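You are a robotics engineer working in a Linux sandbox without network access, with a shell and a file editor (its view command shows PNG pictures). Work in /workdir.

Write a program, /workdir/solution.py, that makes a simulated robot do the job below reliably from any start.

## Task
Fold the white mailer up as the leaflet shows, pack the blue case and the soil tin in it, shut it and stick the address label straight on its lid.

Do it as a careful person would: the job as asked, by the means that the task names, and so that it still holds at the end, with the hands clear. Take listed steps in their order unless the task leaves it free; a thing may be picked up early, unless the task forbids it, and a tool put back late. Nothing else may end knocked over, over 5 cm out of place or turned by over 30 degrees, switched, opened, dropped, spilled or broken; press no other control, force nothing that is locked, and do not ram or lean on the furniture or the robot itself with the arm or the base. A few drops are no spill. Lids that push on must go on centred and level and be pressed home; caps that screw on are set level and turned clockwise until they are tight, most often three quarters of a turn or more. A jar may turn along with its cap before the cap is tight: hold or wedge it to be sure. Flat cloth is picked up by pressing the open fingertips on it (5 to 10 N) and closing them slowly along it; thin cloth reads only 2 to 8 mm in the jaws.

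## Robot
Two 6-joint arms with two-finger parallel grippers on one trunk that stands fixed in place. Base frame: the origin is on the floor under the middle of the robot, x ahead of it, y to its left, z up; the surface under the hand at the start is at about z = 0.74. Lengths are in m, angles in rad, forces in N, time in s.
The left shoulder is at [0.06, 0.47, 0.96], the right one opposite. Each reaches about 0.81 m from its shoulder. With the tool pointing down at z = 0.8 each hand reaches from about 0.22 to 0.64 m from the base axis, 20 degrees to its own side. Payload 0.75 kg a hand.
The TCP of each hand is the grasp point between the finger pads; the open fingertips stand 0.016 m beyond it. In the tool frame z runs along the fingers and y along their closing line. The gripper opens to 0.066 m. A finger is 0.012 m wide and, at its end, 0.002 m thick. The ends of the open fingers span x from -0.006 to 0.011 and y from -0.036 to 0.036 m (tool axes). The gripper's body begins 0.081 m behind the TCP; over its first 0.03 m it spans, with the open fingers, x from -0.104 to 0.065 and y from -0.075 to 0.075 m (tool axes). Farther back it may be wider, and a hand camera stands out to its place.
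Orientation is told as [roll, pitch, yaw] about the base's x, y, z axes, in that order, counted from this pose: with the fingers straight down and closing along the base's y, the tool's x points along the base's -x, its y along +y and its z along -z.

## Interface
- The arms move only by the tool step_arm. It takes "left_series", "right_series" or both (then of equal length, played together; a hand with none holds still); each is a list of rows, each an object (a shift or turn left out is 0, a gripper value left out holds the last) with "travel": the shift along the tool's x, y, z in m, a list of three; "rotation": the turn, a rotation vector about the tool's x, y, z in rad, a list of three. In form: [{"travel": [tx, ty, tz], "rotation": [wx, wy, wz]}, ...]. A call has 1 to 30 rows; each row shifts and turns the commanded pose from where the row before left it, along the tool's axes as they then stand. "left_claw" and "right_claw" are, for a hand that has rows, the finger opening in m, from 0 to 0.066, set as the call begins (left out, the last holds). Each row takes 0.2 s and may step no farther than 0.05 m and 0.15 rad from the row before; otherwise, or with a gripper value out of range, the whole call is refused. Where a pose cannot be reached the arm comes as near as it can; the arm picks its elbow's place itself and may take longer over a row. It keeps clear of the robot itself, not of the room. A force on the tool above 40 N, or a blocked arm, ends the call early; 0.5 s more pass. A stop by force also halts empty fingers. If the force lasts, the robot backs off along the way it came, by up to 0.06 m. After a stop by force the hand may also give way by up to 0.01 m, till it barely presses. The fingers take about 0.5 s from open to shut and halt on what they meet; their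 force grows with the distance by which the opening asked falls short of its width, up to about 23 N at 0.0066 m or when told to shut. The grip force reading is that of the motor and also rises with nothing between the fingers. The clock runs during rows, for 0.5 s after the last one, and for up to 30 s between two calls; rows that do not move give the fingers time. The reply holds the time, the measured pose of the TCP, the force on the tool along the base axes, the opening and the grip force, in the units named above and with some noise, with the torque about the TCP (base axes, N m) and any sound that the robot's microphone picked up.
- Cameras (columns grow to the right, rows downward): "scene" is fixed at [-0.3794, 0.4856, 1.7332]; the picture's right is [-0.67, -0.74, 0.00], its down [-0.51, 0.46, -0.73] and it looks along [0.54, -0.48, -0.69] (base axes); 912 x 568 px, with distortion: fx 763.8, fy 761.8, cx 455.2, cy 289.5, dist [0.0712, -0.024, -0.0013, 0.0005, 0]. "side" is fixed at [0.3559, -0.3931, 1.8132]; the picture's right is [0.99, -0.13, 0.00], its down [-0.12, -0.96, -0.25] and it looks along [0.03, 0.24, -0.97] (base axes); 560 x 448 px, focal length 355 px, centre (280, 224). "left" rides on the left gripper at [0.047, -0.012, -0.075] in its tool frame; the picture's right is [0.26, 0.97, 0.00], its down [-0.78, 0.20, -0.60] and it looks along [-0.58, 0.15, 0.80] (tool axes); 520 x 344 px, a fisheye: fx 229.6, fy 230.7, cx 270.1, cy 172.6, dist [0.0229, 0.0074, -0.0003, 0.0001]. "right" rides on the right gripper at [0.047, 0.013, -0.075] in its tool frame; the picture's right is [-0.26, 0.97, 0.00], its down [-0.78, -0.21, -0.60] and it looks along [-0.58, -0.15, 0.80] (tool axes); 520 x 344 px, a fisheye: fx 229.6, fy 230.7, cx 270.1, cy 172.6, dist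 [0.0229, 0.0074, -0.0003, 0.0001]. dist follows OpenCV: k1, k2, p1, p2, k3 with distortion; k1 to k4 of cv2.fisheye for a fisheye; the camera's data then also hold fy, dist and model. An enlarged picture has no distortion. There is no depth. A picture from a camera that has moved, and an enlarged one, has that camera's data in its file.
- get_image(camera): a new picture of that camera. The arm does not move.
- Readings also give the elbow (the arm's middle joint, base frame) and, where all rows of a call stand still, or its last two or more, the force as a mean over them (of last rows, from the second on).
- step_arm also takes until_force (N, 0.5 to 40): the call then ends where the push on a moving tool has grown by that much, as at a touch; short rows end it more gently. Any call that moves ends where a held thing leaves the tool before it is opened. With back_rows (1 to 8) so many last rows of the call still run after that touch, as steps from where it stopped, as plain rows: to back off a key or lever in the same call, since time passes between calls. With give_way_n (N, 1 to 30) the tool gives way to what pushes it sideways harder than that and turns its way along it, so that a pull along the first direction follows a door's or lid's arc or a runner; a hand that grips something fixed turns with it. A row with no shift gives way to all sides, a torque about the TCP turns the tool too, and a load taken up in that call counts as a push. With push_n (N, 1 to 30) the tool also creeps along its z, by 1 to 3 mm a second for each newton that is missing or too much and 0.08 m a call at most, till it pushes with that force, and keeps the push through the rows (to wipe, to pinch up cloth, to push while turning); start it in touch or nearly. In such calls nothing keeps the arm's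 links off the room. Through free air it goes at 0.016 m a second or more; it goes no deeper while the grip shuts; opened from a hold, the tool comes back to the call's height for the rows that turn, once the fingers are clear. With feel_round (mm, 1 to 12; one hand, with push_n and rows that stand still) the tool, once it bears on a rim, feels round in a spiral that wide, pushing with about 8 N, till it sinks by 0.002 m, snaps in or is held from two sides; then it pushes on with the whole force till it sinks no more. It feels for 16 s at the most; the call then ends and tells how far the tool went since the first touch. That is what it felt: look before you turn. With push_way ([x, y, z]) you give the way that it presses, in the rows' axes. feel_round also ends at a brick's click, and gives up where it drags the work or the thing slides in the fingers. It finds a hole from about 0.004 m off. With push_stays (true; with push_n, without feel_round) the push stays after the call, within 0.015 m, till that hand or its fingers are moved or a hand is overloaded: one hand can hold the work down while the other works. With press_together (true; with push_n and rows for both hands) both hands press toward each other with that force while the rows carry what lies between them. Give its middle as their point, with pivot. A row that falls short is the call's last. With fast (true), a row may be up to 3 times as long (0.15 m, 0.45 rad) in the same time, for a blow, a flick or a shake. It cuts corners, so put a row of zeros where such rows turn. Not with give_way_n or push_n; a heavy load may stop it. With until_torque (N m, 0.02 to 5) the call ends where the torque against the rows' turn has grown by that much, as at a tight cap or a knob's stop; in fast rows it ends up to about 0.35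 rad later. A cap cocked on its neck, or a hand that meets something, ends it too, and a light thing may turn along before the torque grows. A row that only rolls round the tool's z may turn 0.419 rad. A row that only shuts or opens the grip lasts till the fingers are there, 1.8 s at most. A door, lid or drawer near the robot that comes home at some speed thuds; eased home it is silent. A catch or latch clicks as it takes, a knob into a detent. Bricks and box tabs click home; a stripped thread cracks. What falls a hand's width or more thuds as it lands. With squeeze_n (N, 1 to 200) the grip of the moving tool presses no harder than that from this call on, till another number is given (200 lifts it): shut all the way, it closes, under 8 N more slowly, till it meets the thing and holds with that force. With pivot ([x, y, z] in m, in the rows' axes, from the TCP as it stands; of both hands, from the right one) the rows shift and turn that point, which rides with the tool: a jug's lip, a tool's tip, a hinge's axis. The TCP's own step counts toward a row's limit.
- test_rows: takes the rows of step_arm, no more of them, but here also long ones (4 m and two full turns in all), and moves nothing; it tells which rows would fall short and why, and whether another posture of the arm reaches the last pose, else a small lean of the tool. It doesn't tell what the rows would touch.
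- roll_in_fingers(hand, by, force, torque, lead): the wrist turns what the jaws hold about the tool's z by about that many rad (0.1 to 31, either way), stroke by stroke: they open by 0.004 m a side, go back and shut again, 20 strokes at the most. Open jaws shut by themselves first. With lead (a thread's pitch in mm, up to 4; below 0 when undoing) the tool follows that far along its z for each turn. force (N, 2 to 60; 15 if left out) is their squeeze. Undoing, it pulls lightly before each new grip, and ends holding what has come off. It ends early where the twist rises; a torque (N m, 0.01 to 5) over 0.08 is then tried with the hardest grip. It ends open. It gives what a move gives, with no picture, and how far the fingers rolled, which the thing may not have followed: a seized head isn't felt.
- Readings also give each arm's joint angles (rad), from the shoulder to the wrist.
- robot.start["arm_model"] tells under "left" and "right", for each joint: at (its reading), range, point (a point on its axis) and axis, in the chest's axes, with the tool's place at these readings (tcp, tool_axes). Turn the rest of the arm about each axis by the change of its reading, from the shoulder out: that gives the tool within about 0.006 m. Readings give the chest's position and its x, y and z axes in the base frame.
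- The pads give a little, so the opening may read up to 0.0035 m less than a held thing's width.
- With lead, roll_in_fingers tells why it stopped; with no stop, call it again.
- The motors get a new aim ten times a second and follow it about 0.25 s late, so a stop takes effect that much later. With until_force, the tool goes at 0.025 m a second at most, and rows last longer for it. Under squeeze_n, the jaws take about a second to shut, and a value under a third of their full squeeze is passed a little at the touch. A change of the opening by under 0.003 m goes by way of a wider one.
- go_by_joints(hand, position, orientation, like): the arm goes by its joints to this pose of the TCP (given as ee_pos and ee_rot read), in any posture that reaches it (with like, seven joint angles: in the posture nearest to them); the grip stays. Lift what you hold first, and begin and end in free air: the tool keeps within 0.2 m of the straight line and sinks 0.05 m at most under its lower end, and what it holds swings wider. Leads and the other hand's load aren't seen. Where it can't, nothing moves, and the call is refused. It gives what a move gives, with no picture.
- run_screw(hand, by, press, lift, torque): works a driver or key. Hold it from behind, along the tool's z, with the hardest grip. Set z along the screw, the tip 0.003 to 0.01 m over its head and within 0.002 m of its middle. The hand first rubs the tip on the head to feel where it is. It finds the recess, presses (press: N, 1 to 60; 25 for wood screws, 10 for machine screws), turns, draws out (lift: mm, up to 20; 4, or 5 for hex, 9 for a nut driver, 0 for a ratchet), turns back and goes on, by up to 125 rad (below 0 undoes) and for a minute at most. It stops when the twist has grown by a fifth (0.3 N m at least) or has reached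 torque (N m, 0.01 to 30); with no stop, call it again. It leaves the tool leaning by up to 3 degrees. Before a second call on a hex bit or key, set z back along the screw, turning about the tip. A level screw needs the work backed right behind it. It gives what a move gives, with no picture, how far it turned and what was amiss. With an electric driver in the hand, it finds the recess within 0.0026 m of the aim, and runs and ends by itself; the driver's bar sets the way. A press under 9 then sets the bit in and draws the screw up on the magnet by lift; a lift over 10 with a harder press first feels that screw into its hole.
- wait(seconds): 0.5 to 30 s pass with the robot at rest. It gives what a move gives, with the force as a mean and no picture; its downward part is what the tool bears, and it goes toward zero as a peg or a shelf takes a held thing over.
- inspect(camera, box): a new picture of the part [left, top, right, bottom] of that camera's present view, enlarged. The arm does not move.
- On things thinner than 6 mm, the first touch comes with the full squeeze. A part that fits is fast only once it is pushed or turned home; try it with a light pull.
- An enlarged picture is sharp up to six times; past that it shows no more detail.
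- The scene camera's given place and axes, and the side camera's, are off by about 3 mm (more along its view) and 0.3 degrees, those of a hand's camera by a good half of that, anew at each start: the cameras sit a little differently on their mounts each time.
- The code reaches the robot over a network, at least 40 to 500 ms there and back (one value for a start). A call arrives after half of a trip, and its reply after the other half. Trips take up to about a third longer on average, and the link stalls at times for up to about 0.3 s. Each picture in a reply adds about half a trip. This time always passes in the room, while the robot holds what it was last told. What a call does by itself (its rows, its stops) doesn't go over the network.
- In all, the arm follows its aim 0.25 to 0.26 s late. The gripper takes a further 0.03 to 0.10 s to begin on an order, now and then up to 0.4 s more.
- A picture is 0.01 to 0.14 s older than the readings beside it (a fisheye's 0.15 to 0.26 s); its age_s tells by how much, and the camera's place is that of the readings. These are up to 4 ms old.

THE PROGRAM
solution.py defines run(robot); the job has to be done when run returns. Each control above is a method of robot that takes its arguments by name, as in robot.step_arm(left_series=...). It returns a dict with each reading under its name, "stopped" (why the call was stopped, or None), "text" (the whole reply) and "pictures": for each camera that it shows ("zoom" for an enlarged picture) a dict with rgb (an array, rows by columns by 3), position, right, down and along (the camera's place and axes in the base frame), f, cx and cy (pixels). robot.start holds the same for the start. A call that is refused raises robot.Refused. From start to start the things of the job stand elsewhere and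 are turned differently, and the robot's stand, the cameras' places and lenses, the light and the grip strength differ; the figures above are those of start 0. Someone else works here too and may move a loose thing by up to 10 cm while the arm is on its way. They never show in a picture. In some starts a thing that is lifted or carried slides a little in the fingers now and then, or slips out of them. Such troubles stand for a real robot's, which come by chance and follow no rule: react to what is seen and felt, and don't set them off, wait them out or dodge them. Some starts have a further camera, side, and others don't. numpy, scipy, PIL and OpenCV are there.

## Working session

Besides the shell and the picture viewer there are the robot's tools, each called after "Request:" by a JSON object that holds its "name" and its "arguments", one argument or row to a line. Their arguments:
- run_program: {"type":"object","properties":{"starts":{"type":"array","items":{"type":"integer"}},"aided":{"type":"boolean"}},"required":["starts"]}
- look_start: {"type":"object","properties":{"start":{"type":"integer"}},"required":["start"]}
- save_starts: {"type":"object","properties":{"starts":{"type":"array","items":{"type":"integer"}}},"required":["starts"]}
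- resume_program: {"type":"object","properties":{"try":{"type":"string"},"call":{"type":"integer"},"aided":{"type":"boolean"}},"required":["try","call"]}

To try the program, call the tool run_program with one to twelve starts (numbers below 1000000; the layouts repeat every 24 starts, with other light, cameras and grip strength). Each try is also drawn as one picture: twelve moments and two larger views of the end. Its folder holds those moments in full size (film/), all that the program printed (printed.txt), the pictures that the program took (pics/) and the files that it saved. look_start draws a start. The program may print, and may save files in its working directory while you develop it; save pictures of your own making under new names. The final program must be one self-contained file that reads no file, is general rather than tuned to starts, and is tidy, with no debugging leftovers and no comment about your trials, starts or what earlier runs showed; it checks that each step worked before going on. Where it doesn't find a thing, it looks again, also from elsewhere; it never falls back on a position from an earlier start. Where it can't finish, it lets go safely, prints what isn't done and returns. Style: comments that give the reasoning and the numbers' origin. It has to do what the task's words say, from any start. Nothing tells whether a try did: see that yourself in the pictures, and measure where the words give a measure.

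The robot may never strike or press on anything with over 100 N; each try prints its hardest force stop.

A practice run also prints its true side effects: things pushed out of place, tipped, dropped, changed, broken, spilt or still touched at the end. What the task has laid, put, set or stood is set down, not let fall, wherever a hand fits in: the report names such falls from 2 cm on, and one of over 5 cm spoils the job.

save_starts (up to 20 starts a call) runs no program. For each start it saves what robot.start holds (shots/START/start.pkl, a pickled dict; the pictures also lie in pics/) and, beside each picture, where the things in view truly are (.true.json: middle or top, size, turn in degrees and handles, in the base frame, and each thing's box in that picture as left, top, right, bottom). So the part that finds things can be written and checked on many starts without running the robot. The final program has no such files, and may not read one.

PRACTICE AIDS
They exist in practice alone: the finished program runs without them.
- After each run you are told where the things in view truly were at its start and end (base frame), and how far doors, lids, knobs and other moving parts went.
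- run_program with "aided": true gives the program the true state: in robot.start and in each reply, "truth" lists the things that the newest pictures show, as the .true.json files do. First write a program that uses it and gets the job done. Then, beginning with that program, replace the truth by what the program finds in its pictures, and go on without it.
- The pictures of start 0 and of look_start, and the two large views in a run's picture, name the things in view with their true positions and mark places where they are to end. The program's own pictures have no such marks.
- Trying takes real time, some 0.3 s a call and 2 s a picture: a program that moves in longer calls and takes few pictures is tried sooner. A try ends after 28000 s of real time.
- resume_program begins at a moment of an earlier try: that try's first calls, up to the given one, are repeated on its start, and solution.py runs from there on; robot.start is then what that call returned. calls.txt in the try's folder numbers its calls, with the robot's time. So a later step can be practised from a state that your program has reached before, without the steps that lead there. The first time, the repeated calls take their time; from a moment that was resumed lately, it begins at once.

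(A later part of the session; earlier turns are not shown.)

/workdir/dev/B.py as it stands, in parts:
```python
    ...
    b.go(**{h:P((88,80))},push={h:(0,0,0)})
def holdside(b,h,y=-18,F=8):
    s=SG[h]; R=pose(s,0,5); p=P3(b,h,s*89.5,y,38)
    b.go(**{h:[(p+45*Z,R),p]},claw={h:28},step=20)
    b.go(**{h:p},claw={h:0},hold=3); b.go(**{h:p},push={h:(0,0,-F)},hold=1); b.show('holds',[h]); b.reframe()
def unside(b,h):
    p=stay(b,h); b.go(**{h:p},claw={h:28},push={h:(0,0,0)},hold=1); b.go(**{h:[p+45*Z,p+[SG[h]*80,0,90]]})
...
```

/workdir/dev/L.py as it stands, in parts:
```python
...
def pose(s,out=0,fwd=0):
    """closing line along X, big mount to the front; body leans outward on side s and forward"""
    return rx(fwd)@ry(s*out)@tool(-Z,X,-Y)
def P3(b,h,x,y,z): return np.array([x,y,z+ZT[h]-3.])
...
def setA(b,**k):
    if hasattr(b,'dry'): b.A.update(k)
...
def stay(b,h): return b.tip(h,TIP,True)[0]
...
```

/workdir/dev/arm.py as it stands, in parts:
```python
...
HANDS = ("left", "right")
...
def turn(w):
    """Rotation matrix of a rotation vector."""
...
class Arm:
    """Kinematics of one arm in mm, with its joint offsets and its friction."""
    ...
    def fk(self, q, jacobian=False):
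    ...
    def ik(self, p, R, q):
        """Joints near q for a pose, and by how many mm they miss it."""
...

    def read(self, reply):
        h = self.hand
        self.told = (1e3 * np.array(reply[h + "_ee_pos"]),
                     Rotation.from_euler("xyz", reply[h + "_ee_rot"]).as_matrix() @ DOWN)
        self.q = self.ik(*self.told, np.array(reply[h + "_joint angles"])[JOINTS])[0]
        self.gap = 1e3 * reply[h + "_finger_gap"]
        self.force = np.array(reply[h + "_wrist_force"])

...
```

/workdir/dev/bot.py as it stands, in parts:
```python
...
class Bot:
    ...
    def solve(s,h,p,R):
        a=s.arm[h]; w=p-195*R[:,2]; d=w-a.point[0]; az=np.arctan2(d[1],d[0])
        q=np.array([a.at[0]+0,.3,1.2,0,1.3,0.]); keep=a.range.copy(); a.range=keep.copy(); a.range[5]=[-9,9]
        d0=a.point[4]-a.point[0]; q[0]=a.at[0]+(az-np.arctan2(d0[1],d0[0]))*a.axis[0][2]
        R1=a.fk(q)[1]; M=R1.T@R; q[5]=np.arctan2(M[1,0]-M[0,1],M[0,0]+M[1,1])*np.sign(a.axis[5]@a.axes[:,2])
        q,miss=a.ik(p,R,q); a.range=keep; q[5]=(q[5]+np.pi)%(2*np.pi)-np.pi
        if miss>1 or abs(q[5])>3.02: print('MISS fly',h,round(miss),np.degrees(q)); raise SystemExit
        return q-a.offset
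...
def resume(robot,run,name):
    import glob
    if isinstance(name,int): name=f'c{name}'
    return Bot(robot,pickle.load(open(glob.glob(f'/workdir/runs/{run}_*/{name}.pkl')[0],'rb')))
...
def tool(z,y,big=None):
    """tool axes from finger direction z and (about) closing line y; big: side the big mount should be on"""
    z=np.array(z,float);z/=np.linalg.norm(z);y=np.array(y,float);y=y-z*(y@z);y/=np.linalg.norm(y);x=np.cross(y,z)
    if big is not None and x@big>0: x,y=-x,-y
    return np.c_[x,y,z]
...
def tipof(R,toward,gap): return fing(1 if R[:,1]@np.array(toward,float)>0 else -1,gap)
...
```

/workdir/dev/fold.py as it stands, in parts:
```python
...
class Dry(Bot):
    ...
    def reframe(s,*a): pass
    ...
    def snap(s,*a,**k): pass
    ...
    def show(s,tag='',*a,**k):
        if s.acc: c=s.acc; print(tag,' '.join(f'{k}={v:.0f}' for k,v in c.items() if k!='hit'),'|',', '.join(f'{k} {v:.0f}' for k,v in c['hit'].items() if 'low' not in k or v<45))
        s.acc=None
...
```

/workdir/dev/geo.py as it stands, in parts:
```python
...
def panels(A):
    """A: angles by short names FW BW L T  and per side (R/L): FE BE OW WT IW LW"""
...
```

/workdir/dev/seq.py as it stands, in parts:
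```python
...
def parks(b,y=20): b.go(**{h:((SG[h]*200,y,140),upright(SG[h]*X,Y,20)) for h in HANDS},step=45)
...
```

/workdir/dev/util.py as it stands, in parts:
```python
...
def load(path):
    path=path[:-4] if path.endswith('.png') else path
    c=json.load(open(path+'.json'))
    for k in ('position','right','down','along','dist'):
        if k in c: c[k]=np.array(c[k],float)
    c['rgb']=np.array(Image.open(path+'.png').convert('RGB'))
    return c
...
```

```bash
cd /workdir/dev; cat geo.py util.py fit0.py kin0.py
```

```text
from arm import *
from scipy.spatial import cKDTree
def boxpts(x,y,z,d=9):
    g=[np.linspace(a,b,max(2,int((b-a)/d)+1)) for a,b in(x,y,z)]
    P=np.stack(np.meshgrid(*g,indexing='ij'),-1).reshape(-1,3)
    return P[((P==P.min(0))|(P==P.max(0))).any(1)]
BODY={'rail':boxpts((-20,25),(-76,76),(-99,-73)),'plate':boxpts((-35,32),(-50,50),(-104,-97)),'cam':boxpts((45,66),(-22,22),(-94,-71)),
 'mount':boxpts((-110,-35),(-26,26),(-137,-94)),'motor':boxpts((-35,20),(-22,22),(-215,-99))}
def finger(gap,sg):
    P=[]
    for d in np.arange(0,90,4.):
        s=min(d/66,1)
        for x in np.linspace(-3.5-24.5*s,8.5+20.5*s,3+int(s*5)):
            for y in(6*d/73,2+min(24*d/51,24)): P.append([x,sg*(gap/2+y),16-d])
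    return np.array(P)
def parts(gap): return dict(BODY,fp=finger(gap,1),fm=finger(gap,-1))
def cloud(p,R,gap): return p+np.vstack(list(parts(gap).values()))@R.T
def armcloud(a,q,gap):
    p,R=a.fk(q); Rr,t=np.eye(3),np.zeros(3);pts=[]
    for ax,c,d in zip(a.axis,a.point,q-a.at):
        Q=turn(ax*d);pts.append(Rr@c+t);t,Rr=t+Rr@(c-Q@c),Rr@Q
    return cloud(p,R,gap),np.linspace(pts[2],pts[4],12)
# card: name -> (parent, hinge point, hinge axis, polygon) for the right half; mirrored for the left
def panels(A):
    """A: angles by short names FW BW L T  and per side (R/L): FE BE OW WT IW LW"""
    out={}
    def sub(T,c,ax,a):
        Q=turn(np.array(ax,float)*np.radians(a));c=np.array([*c,1.5]);return T[0]@Q,T[0]@(c-Q@c)+T[1]
    def put(n,T,poly): out[n]=(T,np.array(poly,float))
    I=(np.eye(3),np.zeros(3));g=lambda k:A.get(k,0)
    put('floor',I,[(-93,-59),(93,-59),(93,59),(-93,59)])
    F=sub(I,(0,-59),(-1,0,0),g('FW'));B=sub(I,(0,59),(1,0,0),g('BW'));L=sub(B,(0,117),(1,0,0),g('L'));T=sub(L,(0,231.5),(1,0,0),g('TF'))
    put('FW',F,[(-91.5,-59),(-91.5,-117.3),(91.5,-117.3),(91.5,-59)]);put('BW',B,[(-91.5,59),(91.5,59),(91.5,117),(-91.5,117)])
    put('L',L,[(-83.5,117),(83.5,117),(83.5,231.5),(-83.5,231.5)]);put('TF',T,[(-78.5,231.5),(78.5,231.5),(78.5,270),(65,284.5),(-65,284.5),(-78.5,270)])
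    for n,s in(('R',1),('L',-1)):
        m=lambda P,sy=1:[(s*x,sy*y) for x,y in P];ax=(0,-s,0)
        ear=[(90,62),(146.3,66),(146.3,99.3),(121,113.5),(90,115.3)]
        put(n+'FE',sub(F,(s*90,0),ax,g(n+'FE')),m(ear,-1));put(n+'BE',sub(B,(s*90,0),ax,g(n+'BE')),m(ear))
        put(n+'LW',sub(L,(s*82.5,0),ax,g(n+'LW')),m([(82.5,120),(99,126),(114,140),(132.5,168.5),(132.5,208.5),(82.5,225.5)]))
        O=sub(I,(s*93,0),ax,g(n+'OW'));W=sub(O,(s*151,0),ax,g(n+'WT'));N=sub(W,(s*158,0),ax,g(n+'IW'))
        put(n+'OW',O,m([(93,-60.8),(151,-60.8),(151,60.8),(93,60.8)]));put(n+'WT',W,m([(151,-57),(158,-57),(158,57),(151,57)]))
        put(n+'IW',N,m([(158,-57),(216,-53.8),(216,53.8),(158,57)]))
    return out
def sdist(panel,P):
    """distance of points from a panel's 3 mm slab"""
    (R,t),poly=panel;Q=(P-t)@R;a=poly;b=np.roll(poly,-1,0);e=b-a
    u=np.clip(((Q[:,None,:2]-a)*e).sum(2)/(e*e).sum(1),0,1);d=np.linalg.norm(Q[:,None,:2]-a-u[...,None]*e,axis=2).min(1)
    cr=e[:,0]*(Q[:,None,1]-a[:,1])-e[:,1]*(Q[:,None,0]-a[:,0]);ins=(cr>=0).all(1)|(cr<=0).all(1)
    return np.hypot(np.where(ins,0,d),Q[:,2]-1.5)-1.5
def near(p,R,gap,A,lim=6):
    o=[];pn=panels(A)
    for k,P in parts(gap).items():
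        P=p+P@R.T
        if P[:,2].min()<lim+3 and k[0]!='f' or P[:,2].min()<-1: o.append(f'{k}-table {P[:,2].min():.0f}')
        for n,x in pn.items():
            d=sdist(x,P)
            if d.min()<lim: o.append(f'{k}-{n} {d.min():.0f}'+(f'@{16-((P[d.argmin()]-p)@R)[2]:.0f}' if k[0]=='f' else ''))
    return ', '.join(o)
def draw(scenes,path='/tmp/v.png',k=.75):
    import cv2
    rows=[]
    for A,hands in scenes:
        col=[]
        for M in(np.array([[1,0,0],[0,-1,0.]]),np.array([[1,0,0],[0,0,-1.]]),np.array([[0,1,0],[0,0,-1.]])):
            top=M[1,1]!=0;im=np.full((300 if top else 200,400,3),255,np.uint8);o=np.array([200,170 if top else 190])
            f=lambda P:(o+k*P@M.T).astype(np.int32)
            for (R,t),poly in panels(A).values(): cv2.polylines(im,[f(np.c_[poly,np.full(len(poly),1.5)]@R.T+t)],True,(0,0,0))
            for (p,R,g),c in zip(hands,((255,0,0),(0,0,255))):
                for P in parts(g).values(): cv2.polylines(im,[cv2.convexHull(f(p+P@R.T))],True,c)
            col.append(im)
        rows.append(np.vstack(col))
    cv2.imwrite(path,np.hstack(rows))
import json, numpy as np, cv2
from PIL import Image
def load(path):
    path=path[:-4] if path.endswith('.png') else path
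    c=json.load(open(path+'.json'))
    for k in ('position','right','down','along','dist'):
        if k in c: c[k]=np.array(c[k],float)
    c['rgb']=np.array(Image.open(path+'.png').convert('RGB'))
    return c
def project(c,P):
    P=np.asarray(P,float)-c['position']
    x=P@c['right'];y=P@c['down'];z=P@c['along']
    f=c['f'];fy=c.get('fy',f);m=c.get('model')
    if m=='fisheye':
        r=np.hypot(x,y)+1e-12;th=np.arctan2(r,z);k=c['dist']
        td=th*(1+k[0]*th**2+k[1]*th**4+k[2]*th**6+k[3]*th**8)
        u=x/r*td;v=y/r*td
    else:
        u=x/z;v=y/z
        if m=='radial':
            k1,k2,p1,p2,k3=c['dist'];r2=u*u+v*v;g=1+k1*r2+k2*r2**2+k3*r2**3
            u,v=u*g+2*p1*u*v+p2*(r2+2*u*u),v*g+p1*(r2+2*v*v)+2*p2*u*v
    return np.stack([f*u+c['cx'],fy*v+c['cy']],-1)
def rectify(c,o,ex,ey,xr,yr,res):
    xs=np.arange(xr[0],xr[1],res);ys=np.arange(yr[1],yr[0],-res)
    X,Y=np.meshgrid(xs,ys)
    P=np.asarray(o)+X[...,None]*np.asarray(ex)+Y[...,None]*np.asarray(ey)
    uv=project(c,P).astype(np.float32)
    return cv2.remap(c['rgb'],uv[...,0],uv[...,1],cv2.INTER_LINEAR)
import sys; sys.path.insert(0,'/workdir/dev')
from util import *
from lib0 import *
from scipy.optimize import least_squares
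from scipy.ndimage import map_coordinates
HALF=[(0,284.5),(56.5,284.5),(65,282.8),(72,278),(76.8,271),(78.5,262.5),(78.5,233),(83.5,233),(83.5,225.5),(132.5,208.5),(132.5,168.5),(127,159),(121,149),(114,140),(107,132),(99,126),(92,122),(83.5,120),None,
 (91.5,115.3),(121,113.5),(146.3,99.3),(146.3,66),None,(153.3,60.8),(153.3,57),(216,53.8),(216,43),None,(216,19),(216,-19),None,(216,-43),(216,-53.8),(153.3,-57),(153.3,-60.8),None,
 (146.3,-66),(146.3,-99.3),(121,-113.5),(91.5,-115.3),None,(91.5,-117.3),(11,-117.3)]
def samples(step=6):
    P=[];N=[]
    for sg in(1,-1):
        for a,b in zip(HALF,HALF[1:]):
            if a is None or b is None: continue
            a=np.array(a,float);b=np.array(b,float);L=np.linalg.norm(b-a)
            if L<7: continue
            t=(b-a)/L;n=np.array([-t[1],t[0]]);k=max(1,int(L/step))
            for i in range(k):
                q=a+(b-a)*(i+.5)/k;P.append([sg*q[0],q[1],0]);N.append([sg*n[0],n[1],0])
    return np.array(P)/1e3,np.array(N,float)
def moved(c,x):
    d=dict(c);Q=expm(x[3:]);d['position']=c['position']+x[:3]
    for k in('right','down','along'): d[k]=Q@c[k]
    return d
def fitcam(c,o,yaw,draw=None):
    P,N=samples();Rz=expm([0,0,yaw]);P=P@Rz.T+o;N=N@Rz.T
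    rgb=c['rgb'].astype(np.float32);W=cv2.GaussianBlur(rgb[...,0],(0,0),.7)
    x=np.zeros(6)
    for rng in(25,14,8,4,3):
        d=moved(c,x);u=project(d,P);n=project(d,P+N*1e-3)-u
        T=np.c_[-N[:,1],N[:,0],N[:,2]];t=project(d,P+T*1e-3)-u;t/=np.linalg.norm(t,axis=1)[:,None]
        m=np.c_[t[:,1],-t[:,0]];m*=np.sign((m*n).sum(1))[:,None]
        s=np.arange(-rng-4,rng+4.01,.25);q=u[:,None]+s[None,:,None]*m[:,None]
        prof=map_coordinates(W,[q[...,1],q[...,0]],order=1,cval=np.nan)
        g=prof[:,:-8]-prof[:,8:];g=np.nan_to_num(g);g[:,:12]=0;g[:,-12:]=0
        i=g.argmax(1);e=u+s[i+4][:,None]*m;out=e+4*m
        col=np.stack([map_coordinates(rgb[...,k],[out[:,1],out[:,0]],order=1) for k in range(3)],1)
        ok=(g.max(1)>25)&(col[:,1]>col[:,0]*1.08)&(col[:,1]>45)&((P-d['position'])@d['along']>0.01)
        f=lambda x:((project(moved(c,x),P[ok])-e[ok])*m[ok]).sum(1)
        r=least_squares(lambda x:np.r_[f(x),x[:3]/.03,x[3:]/.15],x,loss='cauchy',f_scale=max(.5,rng/6),x_scale=[.01]*3+[.03]*3);x=r.x
    res=f(x)
    if draw:
        im=cv2.resize(c['rgb'],None,fx=2,fy=2)
        for a in project(c,P): cv2.circle(im,tuple((a*2+.5).astype(int).tolist()),1,(0,0,255),-1)
        for a,k in zip(project(moved(c,x),P),ok): cv2.circle(im,tuple((a*2+.5).astype(int).tolist()),2,(255,0,0) if k else (255,255,0),-1)
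        Image.fromarray(im).save(draw)
    return x,ok.sum(),np.median(abs(res))
if __name__=='__main__':
    st,log=pickle.load(open(sys.argv[1],'rb'));o=[float(sys.argv[2]),float(sys.argv[3]),.743];yaw=np.radians(float(sys.argv[4]))
    out=[]
    for k,e in enumerate(log):
        h=e['h'];c=e['img']['pictures'][h]
        x,n,r=fitcam(c,o,yaw,f'/tmp/f{k}.png')
        p=np.array(e['img'][h+'_ee_pos'] if h+'_ee_pos' in e['img'] else e['last'][h+'_ee_pos'])
        dt=x[:3]+(expm(x[3:])-np.eye(3))@(p-c['position'])
        R=rpy2R(e['last'][h+'_ee_rot'])
        print(k,h,n,round(r,2),'dTCP',np.round(dt*1e3,1),'drot',np.round(np.degrees(x[3:]),1),'in tool',np.round(R.T@dt*1e3,1),np.round(np.degrees(R.T@x[3:]),1))
        out.append((h,e['last'][h+'_joint angles'],p,R,dt,x[3:],n,r))
    pickle.dump((st['arm_model'],out),open(sys.argv[1].replace('log','fit'),'wb'))
import sys; sys.path.insert(0,'/workdir/dev')
from lib0 import *
from scipy.optimize import least_squares
J=[0,1,3,4,5,6]
def fk(m,q,full=False):
    R=np.eye(3);t=np.zeros(3);ax=[];pt=[]
    for j,qq in zip(J,q):
        a=np.array(m['axis'][j]);a/=np.linalg.norm(a);c=np.array(m['point'][j]);Q=expm(a*(qq-m['at'][j]))
        ax.append(R@a);pt.append(R@c+t+[0,0,.96])
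        t=t+R@(c-Q@c);R=R@Q
    U,_,V=np.linalg.svd(np.array(m['tool_axes']).T)
    out=R@np.array(m['tcp'])+t+[0,0,.96],R@U@V
    return out+(np.array(ax),np.array(pt)) if full else out
if __name__=='__main__':
    M,out=pickle.load(open(sys.argv[1],'rb'))
    np.set_printoptions(suppress=True,linewidth=200)
    for h in('left','right'):
        D=[e for e in out if e[0]==h and e[6]>70];m=M[h]
        print('fk err',np.round([np.abs(fk(m,np.array(e[1])[J])[0]-e[2]).max()*1e3 for e in D],1))
        for mode in(0,1,2,3):
            def f(x):
                r=[]
                for _,q,p,R,dt,dw,n,_ in D:
                    q=np.array(q)[J];p0,R0_,ax,pt=fk(m,q,True)
                    d=x[:6].copy()
                    if mode>=2:
                        g=np.array([0,0,-1.]);com=[(pt[2],.6),(pt[4],.5),((p0+pt[4])/2,.8)]
                        tq=np.array([sum(w*np.cross(c-pt[j],g)@ax[j] for c,w in com[max(0,min(j-1,2)):]) for j in range(6)])
                        d+=x[12:18]*tq
                    p1,R1=fk(m,q+d)
                    if mode>=1: p1=p1+R1@x[6:9];R1=R1@expm(x[9:12])
                    if mode>=3: p1=p1+x[18:21]
                    r.append(np.r_[(p1-p0-dt)*1e3,np.degrees(rv(R1@R0_.T)-dw)*3])
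                return np.array(r)
            x=least_squares(lambda x:np.r_[f(x).ravel(),x[:6],x[6:9]*300,x[9:12]*200,x[12:18]*5,x[18:]*100],np.zeros(21)).x
            r=f(x);print(h,mode,'off',np.round(np.degrees(x[:6]),2),'tool',np.round(x[6:9]*1e3,1),np.round(np.degrees(x[9:12]),2),'sag',np.round(x[12:18],3),np.round(x[18:]*1e3,1),'rms',np.round(r.std(0)/[1,1,1,3,3,3],2))
        print(np.round(r/[1,1,1,3,3,3],1))
```

```bash
cd /workdir; cat runs/058_start14/printed.txt; cat runs/057_start14/printed.txt; tail -30 runs/058_start14/calls.txt | cut -c1-200
```

```text
170 t353.5 holds | r [92 -18 37] e[2 0 -2] F[-2 4 8] g8.6 || box[2 1 2]-92 RWT=81 RIW=100 ROW=90 RBE=90 FW=84 BW=84 LFE=85 LIW=8
173 t359.6 r1 | l [-182 -14  49] e[-4 4 -1] F[-2 0 -1] g50.2 || box[0 0 1]-92 RWT=81 RIW=100 ROW=90 LIW=41 LWT=13 RBE=90 LOW=8 LFE=85 LBE=86 FW=84
174 t362.1 r2 | l [-99 -16 98] e[-3 2 1] F[-4 -2 0] g50.2 || box[0 0 1]-92 RWT=81 RIW=100 ROW=90 LIW=38 RBE=90 LWT=10 LFE=86 LOW=70 FW=84 LBE=86
175 t364.9 r3 | l [-52 -15 74] e[-2 3 2] F[-4 -2 3] g32.2 || box[1 0 1]-92 RWT=81 RIW=100 ROW=90 LIW=46 LWT=34 RBE=90 LFE=91 LOW=90 FW=84 LBE=91
176 t367.3 r4 | l [-200 -19 141] e[0 -1 1] F[2 4 -1] g32.0 || box[1 0 1]-92 RWT=81 RIW=100 ROW=90 RBE=90 LIW=22 FW=84 BW=84 LWT=14
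178 t371.4 v1 | l [-50 -16 74] e[0 2 0] F[-5 -3 3] g65.8 || box[1 0 1]-92 LWT=34 RWT=81 LIW=45 RIW=100 ROW=90 LOW=90 LFE=90 RBE=90 LBE=90 FW=84
179 t372.6 v | l [-46 -14 63] e[0 4 3] F[-4 -2 3] g58.0 || box[1 0 1]-92 LWT=46 RWT=81 LIW=49 RIW=100 ROW=90 LFE=90 LOW=90 RBE=90 LBE=90 FW=84
180 t373.6 v | l [-46 -15 49] e[2 3 3] F[-3 -2 3] g52.0 || box[1 0 1]-92 LWT=61 RWT=81 LIW=51 RIW=100 ROW=90 LFE=90 LOW=90 LBE=90 RBE=90 FW=84
181 t375.0 v | l [-51 -16 35] e[4 2 3] F[-3 -3 2] g44.2 || box[1 0 1]-92 LIW=52 RWT=81 LWT=78 LFE=89 RIW=100 ROW=90 LOW=89 LBE=89 RBE=90 FW=84 BW=84
182 t376.3 v | l [-56 -16 22] e[3 2 2] F[-2 -1 1] g40.8 || box[1 0 1]-92 LIW=62 LFE=90 RWT=81 LOW=90 RIW=100 ROW=90 LWT=82 LBE=90 RBE=90 FW=84 BW=84
STOP stopped in row 2 (left hand): the held thing left the tool; the commanded pose is now the measured one
184 t378.5 v | l [-63 -18 11] e[2 0 1] F[2 1 1] g32.0 || box[0 0 2]-92 LFE=90 LIW=74 RWT=81 LOW=90 RIW=100 ROW=90 LWT=83 LBE=90 RBE=90 FW=84
185 t379.9 squeezed | l [-88 -16 11] e[-1 2 -1] F[4 3 -1] g8.3 || box[3 2 2]-92 LFE=90 LOW=90 LIW=111 RWT=80 RIW=100 ROW=90 LWT=69 LBE=90 RBE=90 FW=84
189 t385.6 press | l [-86 -18 63] e[2 0 2] F[2 -1 14] g2.9 || box[0 0 2]-92 RWT=78 RIW=103 LIW=67 ROW=90 LFE=93 LWT=51 RBE=90 LOW=54 LBE=94 FW=84
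193 t391.1 done | l [-170 -18 130] e[0 2 0] F[3 2 -1] g2.6 | r [169 -13 134] e[1 5 6] F[-2 2 0] g28.6 || box[0 0 1]-92 LWT=45 LIW=58 RWT=77 LOW=51 LFE=85 ROW=90 RIW=102 LBE=86 RBE=90
159 t338.2 over | r [91 -19 67] e[3 -1 -4] F[-2 2 0] g3.1 || box[0 0 1]-91 LBE=96 RWT=73 LFE=85 RIW=106 ROW=90 RBE=90 BW=88
   >> heard: click, click
160 t340.0 press | r [89 -20 62] e[1 -2 0] F[1 -1 13] g2.9 || box[0 0 1]-91 LBE=96 RWT=81 LFE=85 RIW=98 ROW=90 RBE=90 BW=88
161 t341.2 press | r [89 -20 62] e[1 -2 0] F[1 -2 18] g3.4 || box[0 0 1]-91 LBE=96 RWT=81 LFE=85 RIW=98 ROW=90 RBE=90 BW=88
162 t342.4 press | r [88 -20 62] e[0 -2 0] F[5 -4 23] g3.6 || box[0 0 1]-91 LBE=96 RWT=81 LFE=85 RIW=98 ROW=90 RBE=90 BW=88
163 t343.4 up | r [90 -16 73] e[2 2 -3] F[-1 0 -1] g3.1 || box[0 0 1]-91 LBE=96 RWT=81 LFE=85 RIW=98 ROW=90 RBE=90 BW=88
166 t347.4 free | l [-84 -4 90] e[2 0 -3] F[3 2 -1] g29.9 | r [173 -22 119] e[3 -2 -1] F[-2 1 -1] g3.1 || box[0 0 1]-91 LFE=85 LBE=86 RWT=81 FW=84 ROW=90 BW=84
167 t348.8 free | l [-168 -18 130] e[2 2 0] F[2 1 -1] g29.9 | r [173 -22 119] e[3 -2 -1] F[-1 1 -1] g3.1 || box[0 0 1]-91 RWT=81 ROW=90 LFE=85 RIW=98 LIW=8 RBE=90 LBE=86
166 347.4 s step_arm
167 348.8 s step_arm
168 351.0 s step_arm
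169 352.5 s step_arm
170 353.5 s step_arm
171 355.9 s step_arm
172 357.2 s step_arm
173 359.6 s step_arm
174 362.1 s step_arm
175 364.9 s step_arm
176 367.3 s step_arm
177 368.7 s step_arm
178 371.4 s step_arm
179 372.6 s step_arm
180 373.6 s step_arm
181 375.0 s step_arm
182 376.3 s step_arm
183 377.7 s step_arm
184 378.5 s step_arm
185 379.9 s step_arm
186 381.0 s step_arm
187 383.0 s step_arm
188 384.0 s step_arm
189 385.6 s step_arm
190 386.9 s step_arm
191 388.3 s step_arm
192 389.3 s step_arm
193 391.1 s step_arm
194 391.5 s inspect
195 391.7 s inspect
```

View /workdir/snap.png

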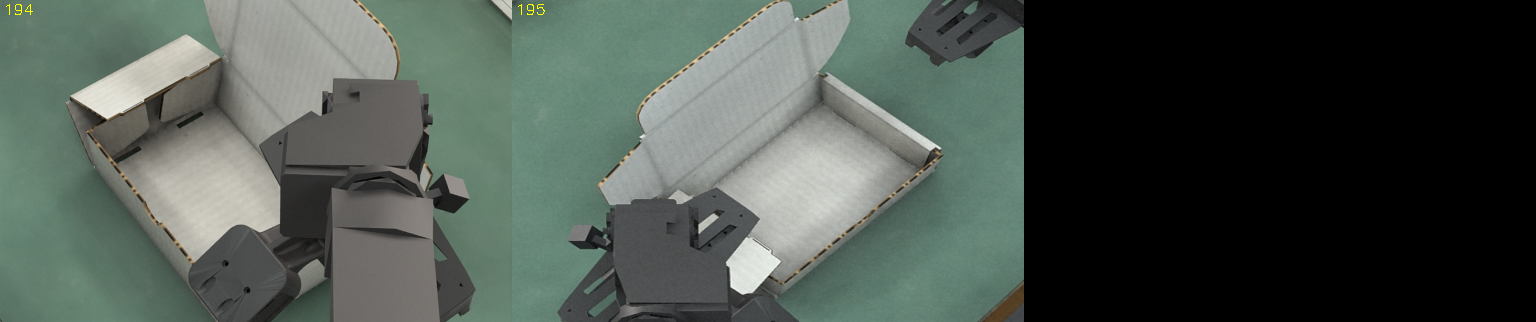

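```bash
cd /workdir; cat > solution.py <<'E'
from sys import path; path.insert(0,'/workdir/dev')
from B import *
def run(robot):
    b=resume(robot,'058',185); b.reframe(); b.skip=(); h='left'; H=[h]
    p=stay(b,h)
    b.go(left=p,claw={h:0},kw={'squeeze_n':9},hold=1); b.show('soft',H)
    for F in (6,12,18):
        b.go(left=p-Z*F/3,push={h:(0,0,-F)},step=2,hold=1); b.show('wipe',H)
    p=stay(b,h)
    b.go(left=p+2*Z,push={h:(0,0,0)},claw={h:14},hold=2,kw={'squeeze_n':200}); b.show('open',H)
    b.go(left=p+2*Z,claw={h:22},hold=2); b.show('open',H)
E
```

```text
(no output)
```

Request:
{"name": "resume_program", "arguments": {
  "try": "058_start14",
  "call": 185,
  "aided": true
}}

```text
start 14: the program ran to its end; ended at 387 s after 6 calls; force stops 0; side effects: post box right side is still touched; post box right inner is still touched; picture: runs/059_start14/film.png
truly, at the start (base frame, m): white mailer middle [0.324, 0.005, 0.741], turned -89.0 degrees; blue case middle [0.468, -0.297, 0.757], turned 19.0 degrees; white mailer inside top [0.328, 0.005, 0.743], turned -89.0 degrees; soil tin middle [0.494, -0.37, 0.757], turned 19.0 degrees; address label middle [0.312, 0.359, 0.815], turned -76.0 degrees; white mailer left outer wall middle [0.322, 0.127, 0.741], turned to -0.0 degrees (shut 90.0, open 0.0); white mailer left back ear middle [0.409, 0.122, 0.741], turned to 0.0 degrees (shut 90.0, open 0.0); white mailer back wall middle [0.412, 0.006, 0.741], turned to -0.0 degrees (shut 90.0, open 0.0); white mailer left wall top middle [0.322, 0.16, 0.741], turned to 0.0 degrees (shut 90.0, open 0.0); white mailer left front ear middle [0.235, 0.12, 0.741], turned to -0.0 degrees (shut 90.0, open 0.0); white mailer front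 wall middle [0.236, 0.003, 0.741], turned to 0.0 degrees (shut 90.0, open 0.0); white mailer left inner wall middle [0.321, 0.191, 0.741], turned to 0.0 degrees (shut 90.0, open 0.0); white mailer left lid wing middle [0.498, 0.111, 0.741], turned to 0.0 degrees (shut 90.0, open 0.0); white mailer lid middle [0.498, 0.007, 0.741], turned to -0.0 degrees (shut 90.0, open 0.0); white mailer right outer wall middle [0.325, -0.118, 0.741], turned to -0.0 degrees (shut 90.0, open 0.0); white mailer right back ear middle [0.412, -0.11, 0.741], turned to 0.0 degrees (shut 90.0, open 0.0)
truly, at the end (base frame, m): white mailer middle [0.392, -0.009, 0.742], turned -92.0 degrees; blue case middle [0.468, -0.297, 0.757], turned 19.0 degrees; white mailer inside top [0.396, -0.009, 0.743], turned -92.0 degrees; soil tin middle [0.494, -0.37, 0.757], turned 19.0 degrees; address label middle [0.312, 0.359, 0.815], turned -76.0 degrees; white mailer left front ear middle [0.359, 0.083, 0.772], turned to 89.5 degrees (shut 90.0, open 0.0); white mailer right wall top middle [0.389, -0.098, 0.8], turned to 80.4 degrees (shut 90.0, open 0.0); white mailer left outer wall middle [0.395, 0.085, 0.771], turned to 89.6 degrees (shut 90.0, open 0.0); white mailer left inner wall middle [0.395, 0.078, 0.773], turned to 102.2 degrees (shut 90.0, open 0.0); white mailer right inner wall middle [0.389, -0.095, 0.772], turned to 100.0 degrees (shut 90.0, open 0.0); white mailer right outer wall middle [0.388, -0.102, 0.771], turned to 90.0 degrees (shut 90.0, open 0.0); white mailer left wall top middle [0.395, 0.081, 0.8], turned to 76.9 degrees (shut 90.0, open 0.0); white mailer left back ear middle [0.431, 0.08, 0.772], turned to 89.5 degrees (shut 90.0, open 0.0); white mailer right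 back ear middle [0.425, -0.1, 0.772], turned to 89.6 degrees (shut 90.0, open 0.0); white mailer front wall middle [0.33, -0.006, 0.77], turned to 83.8 degrees (shut 90.0, open 0.0); white mailer right lid wing middle [0.46, -0.115, 0.858], turned to 0.1 degrees (shut 90.0, open 0.0)
truly, parts that move: white mailer left outer wall turns from 90 (shut) to 0 (open) degrees: -0 at the start, -0 to 90.5 on the way, 89.6 at the end; white mailer left back ear turns from 90 (shut) to 0 (open) degrees: 0 at the start, 0 to 91.2 on the way, 89.5 at the end; white mailer back wall turns from 90 (shut) to 0 (open) degrees: -0 at the start, -0 to 83.7 on the way, 83.7 at the end; white mailer left wall top turns from 90 (shut) to 0 (open) degrees: 0 at the start, 0 to 83.6 on the way, 76.9 at the end; white mailer left front ear turns from 90 (shut) to 0 (open) degrees: -0 at the start, -0 to 91.1 on the way, 89.5 at the end; white mailer front wall turns from 90 (shut) to 0 (open) degrees: 0 at the start, 0 to 83.8 on the way, 83.8 at the end; white mailer left inner wall turns from 90 (shut) to 0 (open) degrees: 0 at the start, 0 to 110.9 on the way, 102.2 at the end; white mailer left lid wing turns from 90 (shut) to 0 (open) degrees: 0 at the start, 0 to 0.1 on the way, 0.1 at the end
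186 t381.0 soft | l [-91 -19 11] e[-2 2 -1] F[3 3 0] g8.6 || box[-1 -1 2]-92 LFE=90 LOW=90 LIW=111 RWT=80 RIW=100 ROW=90 LWT=69 LBE=90 RBE=90 FW=84
187 t382.0 wipe | l [-91 -19 10] e[-2 2 1] F[0 1 10] g8.8 || box[-1 -1 2]-92 LFE=90 LOW=90 LIW=110 RWT=80 RIW=100 ROW=90 LWT=70 LBE=90 RBE=90 FW=84
188 t383.3 wipe | l [-91 -21  3] e[-2 0 -5] F[1 3 12] g8.8 || box[-1 -1 1]-92 LFE=90 RWT=80 LOW=90 LIW=104 RIW=100 ROW=90 LWT=77 LBE=90 RBE=90 FW=84
189 t384.5 wipe | l [-91 -21  3] e[-2 0 -3] F[1 2 20] g8.8 || box[-1 -1 2]-92 LFE=90 RWT=80 LOW=90 LIW=103 RIW=100 ROW=90 LWT=77 LBE=90 RBE=90 FW=84
190 t385.7 open | l [-93 -23  4] e[-3 -3 -4] F[0 0 -2] g13.8 || box[-1 -1 2]-92 LFE=90 RWT=80 LOW=90 LIW=102 RIW=100 ROW=90 LWT=77 LBE=90 RBE=90 FW=84
191 t386.9 open | l [-92 -23  4] e[-3 -2 -4] F[0 0 -1] g21.8 || box[-1 -1 2]-92 LFE=90 RWT=80 LOW=90 LIW=102 RIW=100 ROW=90 LWT=77 LBE=90 RBE=90 FW=84
```

```bash
cd /workdir
cat > dev/C.py <<'E'
from B import *
def state(b):
    if not hasattr(b,'A'): b.A=dict(FW=84,BW=84,ROW=90,LOW=90,RWT=80,LWT=80,RIW=100,LIW=100,RFE=90,LFE=90,RBE=90,LBE=90)
    for t in b.last.get('truth',[]):
        if 'now' in t: b.A[''.join(w[0] for w in t['name'].split()[2:]).upper()]=t['now']
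    b.reframe()
def on(b,n,p,**k):
    R,t=geo.panels(dict(b.A,**k))[n][0]; return R@np.array(p,float)+t,R
def seat(b,h,y=-18):
    s=SG[h];P=lambda x,z:P3(b,h,s*x,y,z)
    b.go(**{h:P(89.5,72)},step=25); b.go(**{h:P(88,70)},claw={h:3},hold=1)
    b.go(**{h:P(88,60)},step=3,push={h:(0,0,-8)},hold=2); b.show('press',[h])
    b.go(**{h:P(88,80)},push={h:(0,0,0)})
def tuck(b,h='right',to=110,r=38,x=50,dwell=0):
    s=SG[h]; b.skip=('TF',)
    def P(t,back=0):
        p,R=on(b,'TF',(s*(x+back),231.5+r,1.5),TF=t); return p,R@tool(-s*X,Z,Y)
    b.fly(**{h:P(0,60)},claw={h:40}); b.go(**{h:P(0)},step=20); b.show('at',[h])
    b.go(**{h:P(0)},claw={h:0},hold=3); b.show('gripped',[h])
    for T in ((15,30),(45,60),(75,90),(100,to)):
        b.go(**{h:[P(t) for t in T]},step=12,rstep=.14); b.show('tw')
    b.go(**{h:[P(t) for t in np.linspace(to,.55*to,5)[1:]]},rstep=.14); setA(b,TF=.55*to)
    b.go(**{h:P(.55*to)},claw={h:24},hold=1); b.go(**{h:P(.55*to,70)}); b.skip=(); b.show('tucked')
def wing(b,h,r=42,u=56,tilt=25,dwell=3):
    s=SG[h]; n=h[0].upper()+'LW'; b.skip=(n,'L')
    Rl=on(b,'L',(0,0,0))[1]; R=Rl@tool(-s*X*np.cos(np.radians(tilt))-Y*np.sin(np.radians(tilt)),Z,Y); nrm=Rl@Z
    def W(t,r=r,off=0): return on(b,n,(s*(82.5+r),117+u,-off),**{n:t})[0]
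    k={h:tipof(R,nrm,66)}
    b.fly(**{h:(W(0,r+50,15),R)},claw={h:66},pt=k); b.go(**{h:W(0,r,10)},pt=k); b.show('at',[h],k)
    for T in ((0,15,30),(45,60),(75,90),(105,120,135)):
        b.go(**{h:[W(t) for t in T]},pt=k,step=10); b.show('sweep',pt=k)
    for g,t in((50,142),(36,147),(24,155)):
        k={h:tipof(R,nrm,g)}; b.go(**{h:W(t)},pt=k,claw={h:g},hold=1); b.show('vee',pt=k)
    p=on(b,'L',(s*42,117+u,4.5))[0]
    b.go(**{h:p},claw={h:0},hold=5*dwell); b.show('squeezed')
    b.go(**{h:p+12*nrm},claw={h:50},hold=2); setA(b,**{n:98})
    b.go(**{h:p+12*nrm-100*R[:,2]},step=20); b.skip=(); b.show('wing')
def away(b,h): b.fly(**{h:((SG[h]*170,-18,130),pose(SG[h],0,5))})
if __name__=='__main__':
    b=Dry(392,-9,-92);state(b);parks(b);b.acc=None
    holdside(b,'left');tuck(b);wing(b,'right');away(b,'right');unside(b,'left');holdside(b,'right');wing(b,'left')
E
cd dev; python C.py
```

```text
MISS left 5 [-127.6  -10.9  115.6]
```

```bash
cd /workdir/dev; sed -i "s/b=Dry(392,-9,-92);state(b);parks(b);b.acc=None/b=Dry(392,-9,-92);state(b);away(b,'left');away(b,'right');b.acc=None/" C.py; python C.py
```

```text
holds hh=99 el=82 w5=54 w6=133 x=251 | 
MISS fly right 198 [ 12.   69.4  24.5  96.7  77.6 -28.5]
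```

```bash
cd /workdir/dev; python -c "
from bot import *
st=pickle.load(open('/workdir/shots/14/start.pkl','rb'))
np.set_printoptions(precision=3)
for h in HANDS:
    a=Arm(st,h); print(np.degrees(a.range).round().tolist())
    z=np.zeros(6); R,t=np.eye(3),np.zeros(3)
    for ax,c,d in zip(a.axis,a.point,z-a.at):
        Q=turn(ax*d); print(R@ax,R@c+t); t,R=t+R@(c-Q@c),R@Q
    print(*a.fk(z))
"; python - <<'E'
import pickle,numpy as np
for s in range(0,24,3):
    st=pickle.load(open(f'/workdir/shots/{s}/start.pkl','rb')); print(s,st['chest position'],st['arm_model']['left']['point'][:2],st['left_ee_pos'],st['right_ee_pos'])
E
```

```text
[[-175.0, 175.0], [-104.0, 70.0], [2.0, 178.0], [-175.0, 175.0], [-105.0, 126.0], [-175.0, 175.0]]
[ 0.  0. -1.] [ 60.  469.9 912.1]
[-0.  1.  0.] [ 60.  469.9 960.1]
[-0.  1. -0.] [ 119.531  469.906 1260.073]
[-0.  0. -1.] [ 119.505  469.923 1460.07 ]
[-0.  1.  0.] [ 119.587  469.874 1560.156]
[-0. -0. -1.] [ 119.627  469.909 1664.888]
[ 119.565  469.949 1759.916] [[ 1.     0.001 -0.001]
 [-0.001  1.     0.   ]
 [ 0.001 -0.     1.   ]]
[[-175.0, 175.0], [-104.0, 70.0], [2.0, 178.0], [-175.0, 175.0], [-105.0, 126.0], [-175.0, 175.0]]
[0. 0. 1.] [  60.  -470.1  912. ]
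[-0.  1.  0.] [  60.  -470.1  960.1]
[-0.  1.  0.] [ 119.566 -470.05  1260.095]
[0. 0. 1.] [ 119.591 -470.088 1460.079]
[-0.  1.  0.] [ 119.555 -470.068 1560.105]
[0. 0. 1.] [ 119.635 -470.097 1664.928]
[ 119.534 -470.087 1759.946] [[ 1.    -0.001 -0.001]
 [ 0.001  1.     0.   ]
 [ 0.001 -0.     1.   ]]
0 [0.0, 0.0, 0.9601] [[0.06, 0.47, -0.048], [0.06, 0.47, 0.0]] [0.3532, 0.01, 1.013] [0.3237, -0.3595, 1.047]
3 [0.0001, -0.0, 0.9598] [[0.06, 0.47, -0.0481], [0.06, 0.47, 0.0]] [0.3456, 0.0735, 1.0193] [0.2843, -0.7528, 0.964]
6 [0.0, 0.0002, 0.9599] [[0.06, 0.47, -0.0481], [0.06, 0.47, 0.0]] [0.2877, 0.0244, 1.0684] [0.4135, -0.3599, 1.0089]
9 [0.0, 0.0001, 0.9601] [[0.06, 0.47, -0.0481], [0.06, 0.47, 0.0]] [0.2876, 0.0044, 0.9465] [0.3416, -0.3965, 0.9825]
12 [-0.0001, -0.0, 0.96] [[0.06, 0.47, -0.048], [0.06, 0.47, 0.0]] [0.2856, 0.0431, 1.0453] [0.4213, -0.402, 0.9956]
15 [-0.0002, 0.0003, 0.9601] [[0.06, 0.47, -0.048], [0.06, 0.47, 0.0]] [0.3922, 0.2672, 1.0138] [0.2815, -0.0627, 1.0403]
18 [0.0, -0.0001, 0.96] [[0.06, 0.47, -0.048], [0.06, 0.47, 0.0]] [0.2866, 0.0381, 1.0352] [0.4286, -0.3515, 1.0706]
21 [-0.0001, -0.0002, 0.96] [[0.06, 0.47, -0.0481], [0.06, 0.47, 0.0]] [0.343, 0.0833, 0.9917] [0.3567, -0.2171, 1.0208]
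```

```bash
cd /workdir/dev; python - <<'E'
s=open('arm.py').read()
s=s.replace('''    def read(self, reply):''','''    def solve(self, p, R):
        """Joints for a pose with the elbow up and the wrist bent down, and the miss in mm."""
        w = p - 200 * R[:, 2] - self.point[1]
        upper, fore, crook = 305.8, 300.0, np.arctan2(59.5, 300)
        d = min(np.linalg.norm(w), upper + fore - 0.1)
        az, pitch = np.arctan2(w[1], w[0]), np.arctan2(np.hypot(w[0], w[1]), w[2])
        shoulder = pitch - np.arccos((upper ** 2 + d * d - fore ** 2) / (2 * upper * d)) - crook
        slope = pitch + np.arccos((fore ** 2 + d * d - upper ** 2) / (2 * fore * d))
        M = (turn([0, 0, az]) @ turn([0, slope, 0])).T @ R
        s = self.axis[0][2]
        return self.ik(p, R, [s * az, shoulder, slope - shoulder, s * np.arctan2(M[1, 2], M[0, 2]),
                              np.arccos(np.clip(M[2, 2], -1, 1)), s * np.arctan2(M[2, 1], -M[2, 0])])

    def read(self, reply):''')
open('arm.py','w').write(s)
s=open('bot.py').read()
i=s.index("        a=s.arm[h]; w=p-195"); j=s.index("        if miss>1 or abs(q[5])>3.02")
s=s[:i]+"        a=s.arm[h]; q,miss=a.solve(p,R)\n"+s[j:]
open('bot.py','w').write(s)
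E
python C.py
```

```text
holds hh=99 el=82 w5=54 w6=133 x=251 | 
MISS fly right 393 [12.  69.4  2.6 76.2 88.7 83.7]
```

```bash
cd /workdir/dev; sed -i "s/if not hasattr(b,'A'): b.A=/if not getattr(b,'A',0): b.A=/" C.py; python C.py
```

```text
holds hh=99 el=82 w5=54 w6=133 x=251 | l fp-LFE 0, l fp-LOW 3, l fp-LWT -1, l fp-LIW -0, l fm-LFE -1, l fm-LOW 0, l fm-LWT -1, l fm-LIW 3
at hh=97 el=96 w5=59 w6=133 x=243 | l fp-LFE 0, l fp-LOW 3, l fp-LWT -1, l fp-LIW -0, l fm-LFE -1, l fm-LOW 0, l fm-LWT -1, l fm-LIW 3, r cam-RLW 3
gripped hh=99 el=96 w5=70 w6=131 x=389 | l fp-LFE 0, l fp-LOW 3, l fp-LWT -1, l fp-LIW -0, l fm-LFE -1, l fm-LOW 0, l fm-LWT -1, l fm-LIW 3, r cam-RLW 3
tw hh=99 el=97 w5=71 w6=165 x=369 | l fp-LFE 0, l fp-LOW 3, l fp-LWT -1, l fp-LIW -0, l fm-LFE -1, l fm-LOW 0, l fm-LWT -1, l fm-LIW 3, r cam-RLW 3
MISS right 25 [ 66.   51.5 204.5]
```

```bash
cd /workdir/dev; sed -i "s/return p,R@tool(-s\*X,Z,Y)/return p,R@tool(-s*X,Z,-Y)/" C.py; sed -i "s/for k,v in c\['hit'\].items() if 'low' not in k or v<45/for k,v in c['hit'].items() if ('low' not in k or v<45) and not (k[2]=='f' and k[-2:] in ('FE','OW','WT','IW'))/" fold.py; python C.py
```

```text
holds hh=99 el=82 w5=54 w6=133 x=251 | 
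at hh=97 el=96 w5=59 w6=125 x=241 | 
gripped hh=99 el=96 w5=71 w6=110 x=389 | 
tw hh=99 el=97 w5=71 w6=112 x=369 | 
tw hh=89 el=101 w5=71 w6=114 x=366 | 
tw hh=77 el=104 w5=72 w6=115 x=360 | 
tw hh=75 el=104 w5=73 w6=115 x=360 | r fm-RLW -1
tucked hh=76 el=104 w5=72 w6=115 x=360 | r fm-RLW -1
at hh=99 el=90 w5=62 w6=122 x=368 | 
sweep hh=99 el=93 w5=60 w6=123 x=396 | 
sweep hh=99 el=99 w5=58 w6=125 x=381 | 
sweep hh=99 el=100 w5=56 w6=124 x=375 | 
sweep hh=78 el=93 w5=54 w6=123 x=376 | 
vee hh=77 el=93 w5=54 w6=120 x=383 | 
vee hh=77 el=94 w5=53 w6=120 x=379 | 
vee hh=79 el=94 w5=53 w6=120 x=378 | 
squeezed hh=88 el=93 w5=53 w6=119 x=382 | 
wing hh=63 el=96 w5=53 w6=121 x=370 | 
holds hh=99 el=82 w5=52 w6=134 x=242 | l cam-TF 2, r cam-TF 2, r cam-RLW -1
at hh=99 el=81 w5=60 w6=133 x=263 | r cam-RLW -1
sweep hh=99 el=84 w5=62 w6=119 x=411 | r cam-RLW -1
sweep hh=99 el=91 w5=60 w6=120 x=394 | r cam-RLW -1
sweep hh=99 el=92 w5=58 w6=120 x=387 | r cam-RLW -1
sweep hh=78 el=85 w5=57 w6=119 x=388 | r cam-RLW -1
vee hh=77 el=86 w5=56 w6=115 x=393 | r cam-RLW -1
vee hh=78 el=86 w5=56 w6=116 x=389 | r cam-RLW -1
vee hh=79 el=86 w5=55 w6=115 x=388 | r cam-RLW -1
squeezed hh=88 el=85 w5=55 w6=115 x=391 | r cam-RLW -1
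wing hh=63 el=88 w5=55 w6=117 x=379 | r cam-RLW -1
```

```bash
cd /workdir/dev; python - <<'E'
s=open('C.py').read()
s=s.replace("""hold=5*dwell); b.show('squeezed')
    b.go(**{h:p+12*nrm},claw={h:50},hold=2); setA(b,**{n:98})
    b.go(**{h:p+12*nrm-100*R[:,2]},step=20); b.skip=(); b.show('wing')
""","""hold=5*dwell,push={h:(0,0,-6)}); b.show('squeezed'); setA(b,**{n:172})
def unwing(b):
    P={h:b.tip(h,TIP,True) for h in HANDS}; nrm=on(b,'L',(0,0,0))[1]@Z
    b.go(**{h:P[h][0]+12*nrm for h in HANDS},claw={h:50 for h in HANDS},hold=2,push={h:(0,0,0) for h in HANDS}); setA(b,RLW=98,LLW=98)
    b.go(**{h:P[h][0]+12*nrm-100*P[h][1][:,2] for h in HANDS},step=20); b.skip=(); b.show('wings')
""")
s=s.replace("wing(b,'right');away(b,'right');unside(b,'left');holdside(b,'right');wing(b,'left')","wing(b,'right');unside(b,'left');wing(b,'left');unwing(b)")
open('C.py','w').write(s)
s=open('B.py').read()
s=s.replace("def holdside(b,h,y=-18,F=8):\n    s=SG[h]; R=pose(s,0,5)","def holdside(b,h,y=-18,F=8,fwd=5):\n    s=SG[h]; R=pose(s,0,fwd)")
open('B.py','w').write(s)
E
sed -i "s/holdside(b,'left');tuck/holdside(b,'left',fwd=15);tuck/" C.py; python C.py | grep -v '| $'
cat > ../solution.py <<'E'
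from sys import path; path.insert(0,'/workdir/dev')
from C import *
def run(robot):
    b=resume(robot,'059',191); state(b); b.skip=()
    seat(b,'left'); state(b); holdside(b,'left',fwd=15); unside(b,'right'); state(b)
    tuck(b); state(b); b.snap(at=(0,30,100),size=220); wing(b,'right'); b.snap(at=(0,30,100),size=220); unside(b,'left'); state(b); wing(b,'left'); unwing(b); b.snap(at=(0,30,100),size=220)
E
```

```text
tw hh=88 el=104 w5=73 w6=115 x=360 | r fm-RLW -1
tucked hh=88 el=104 w5=72 w6=115 x=360 | r fm-RLW -1
at hh=99 el=81 w5=45 w6=124 x=228 | r fp-RLW -1, r fm-RLW -1
sweep hh=99 el=84 w5=62 w6=119 x=411 | r fp-RLW -1, r fm-RLW -1
sweep hh=99 el=91 w5=60 w6=120 x=394 | r fp-RLW -1, r fm-RLW -1
sweep hh=99 el=92 w5=58 w6=120 x=387 | r fp-RLW -1, r fm-RLW -1
sweep hh=94 el=85 w5=57 w6=119 x=388 | r fp-RLW -1, r fm-RLW -1
vee hh=90 el=86 w5=56 w6=115 x=393 | r fp-RLW -1, r fm-RLW -1
vee hh=86 el=86 w5=56 w6=116 x=389 | r fp-RLW -1, r fm-RLW -1
vee hh=82 el=86 w5=55 w6=115 x=388 | r fp-RLW -1, r fm-RLW -1
squeezed hh=79 el=85 w5=55 w6=115 x=391 | r fp-RLW -1, r fm-RLW -1
wings hh=79 el=88 w5=53 w6=121 x=370 | r fp-RLW -1
```

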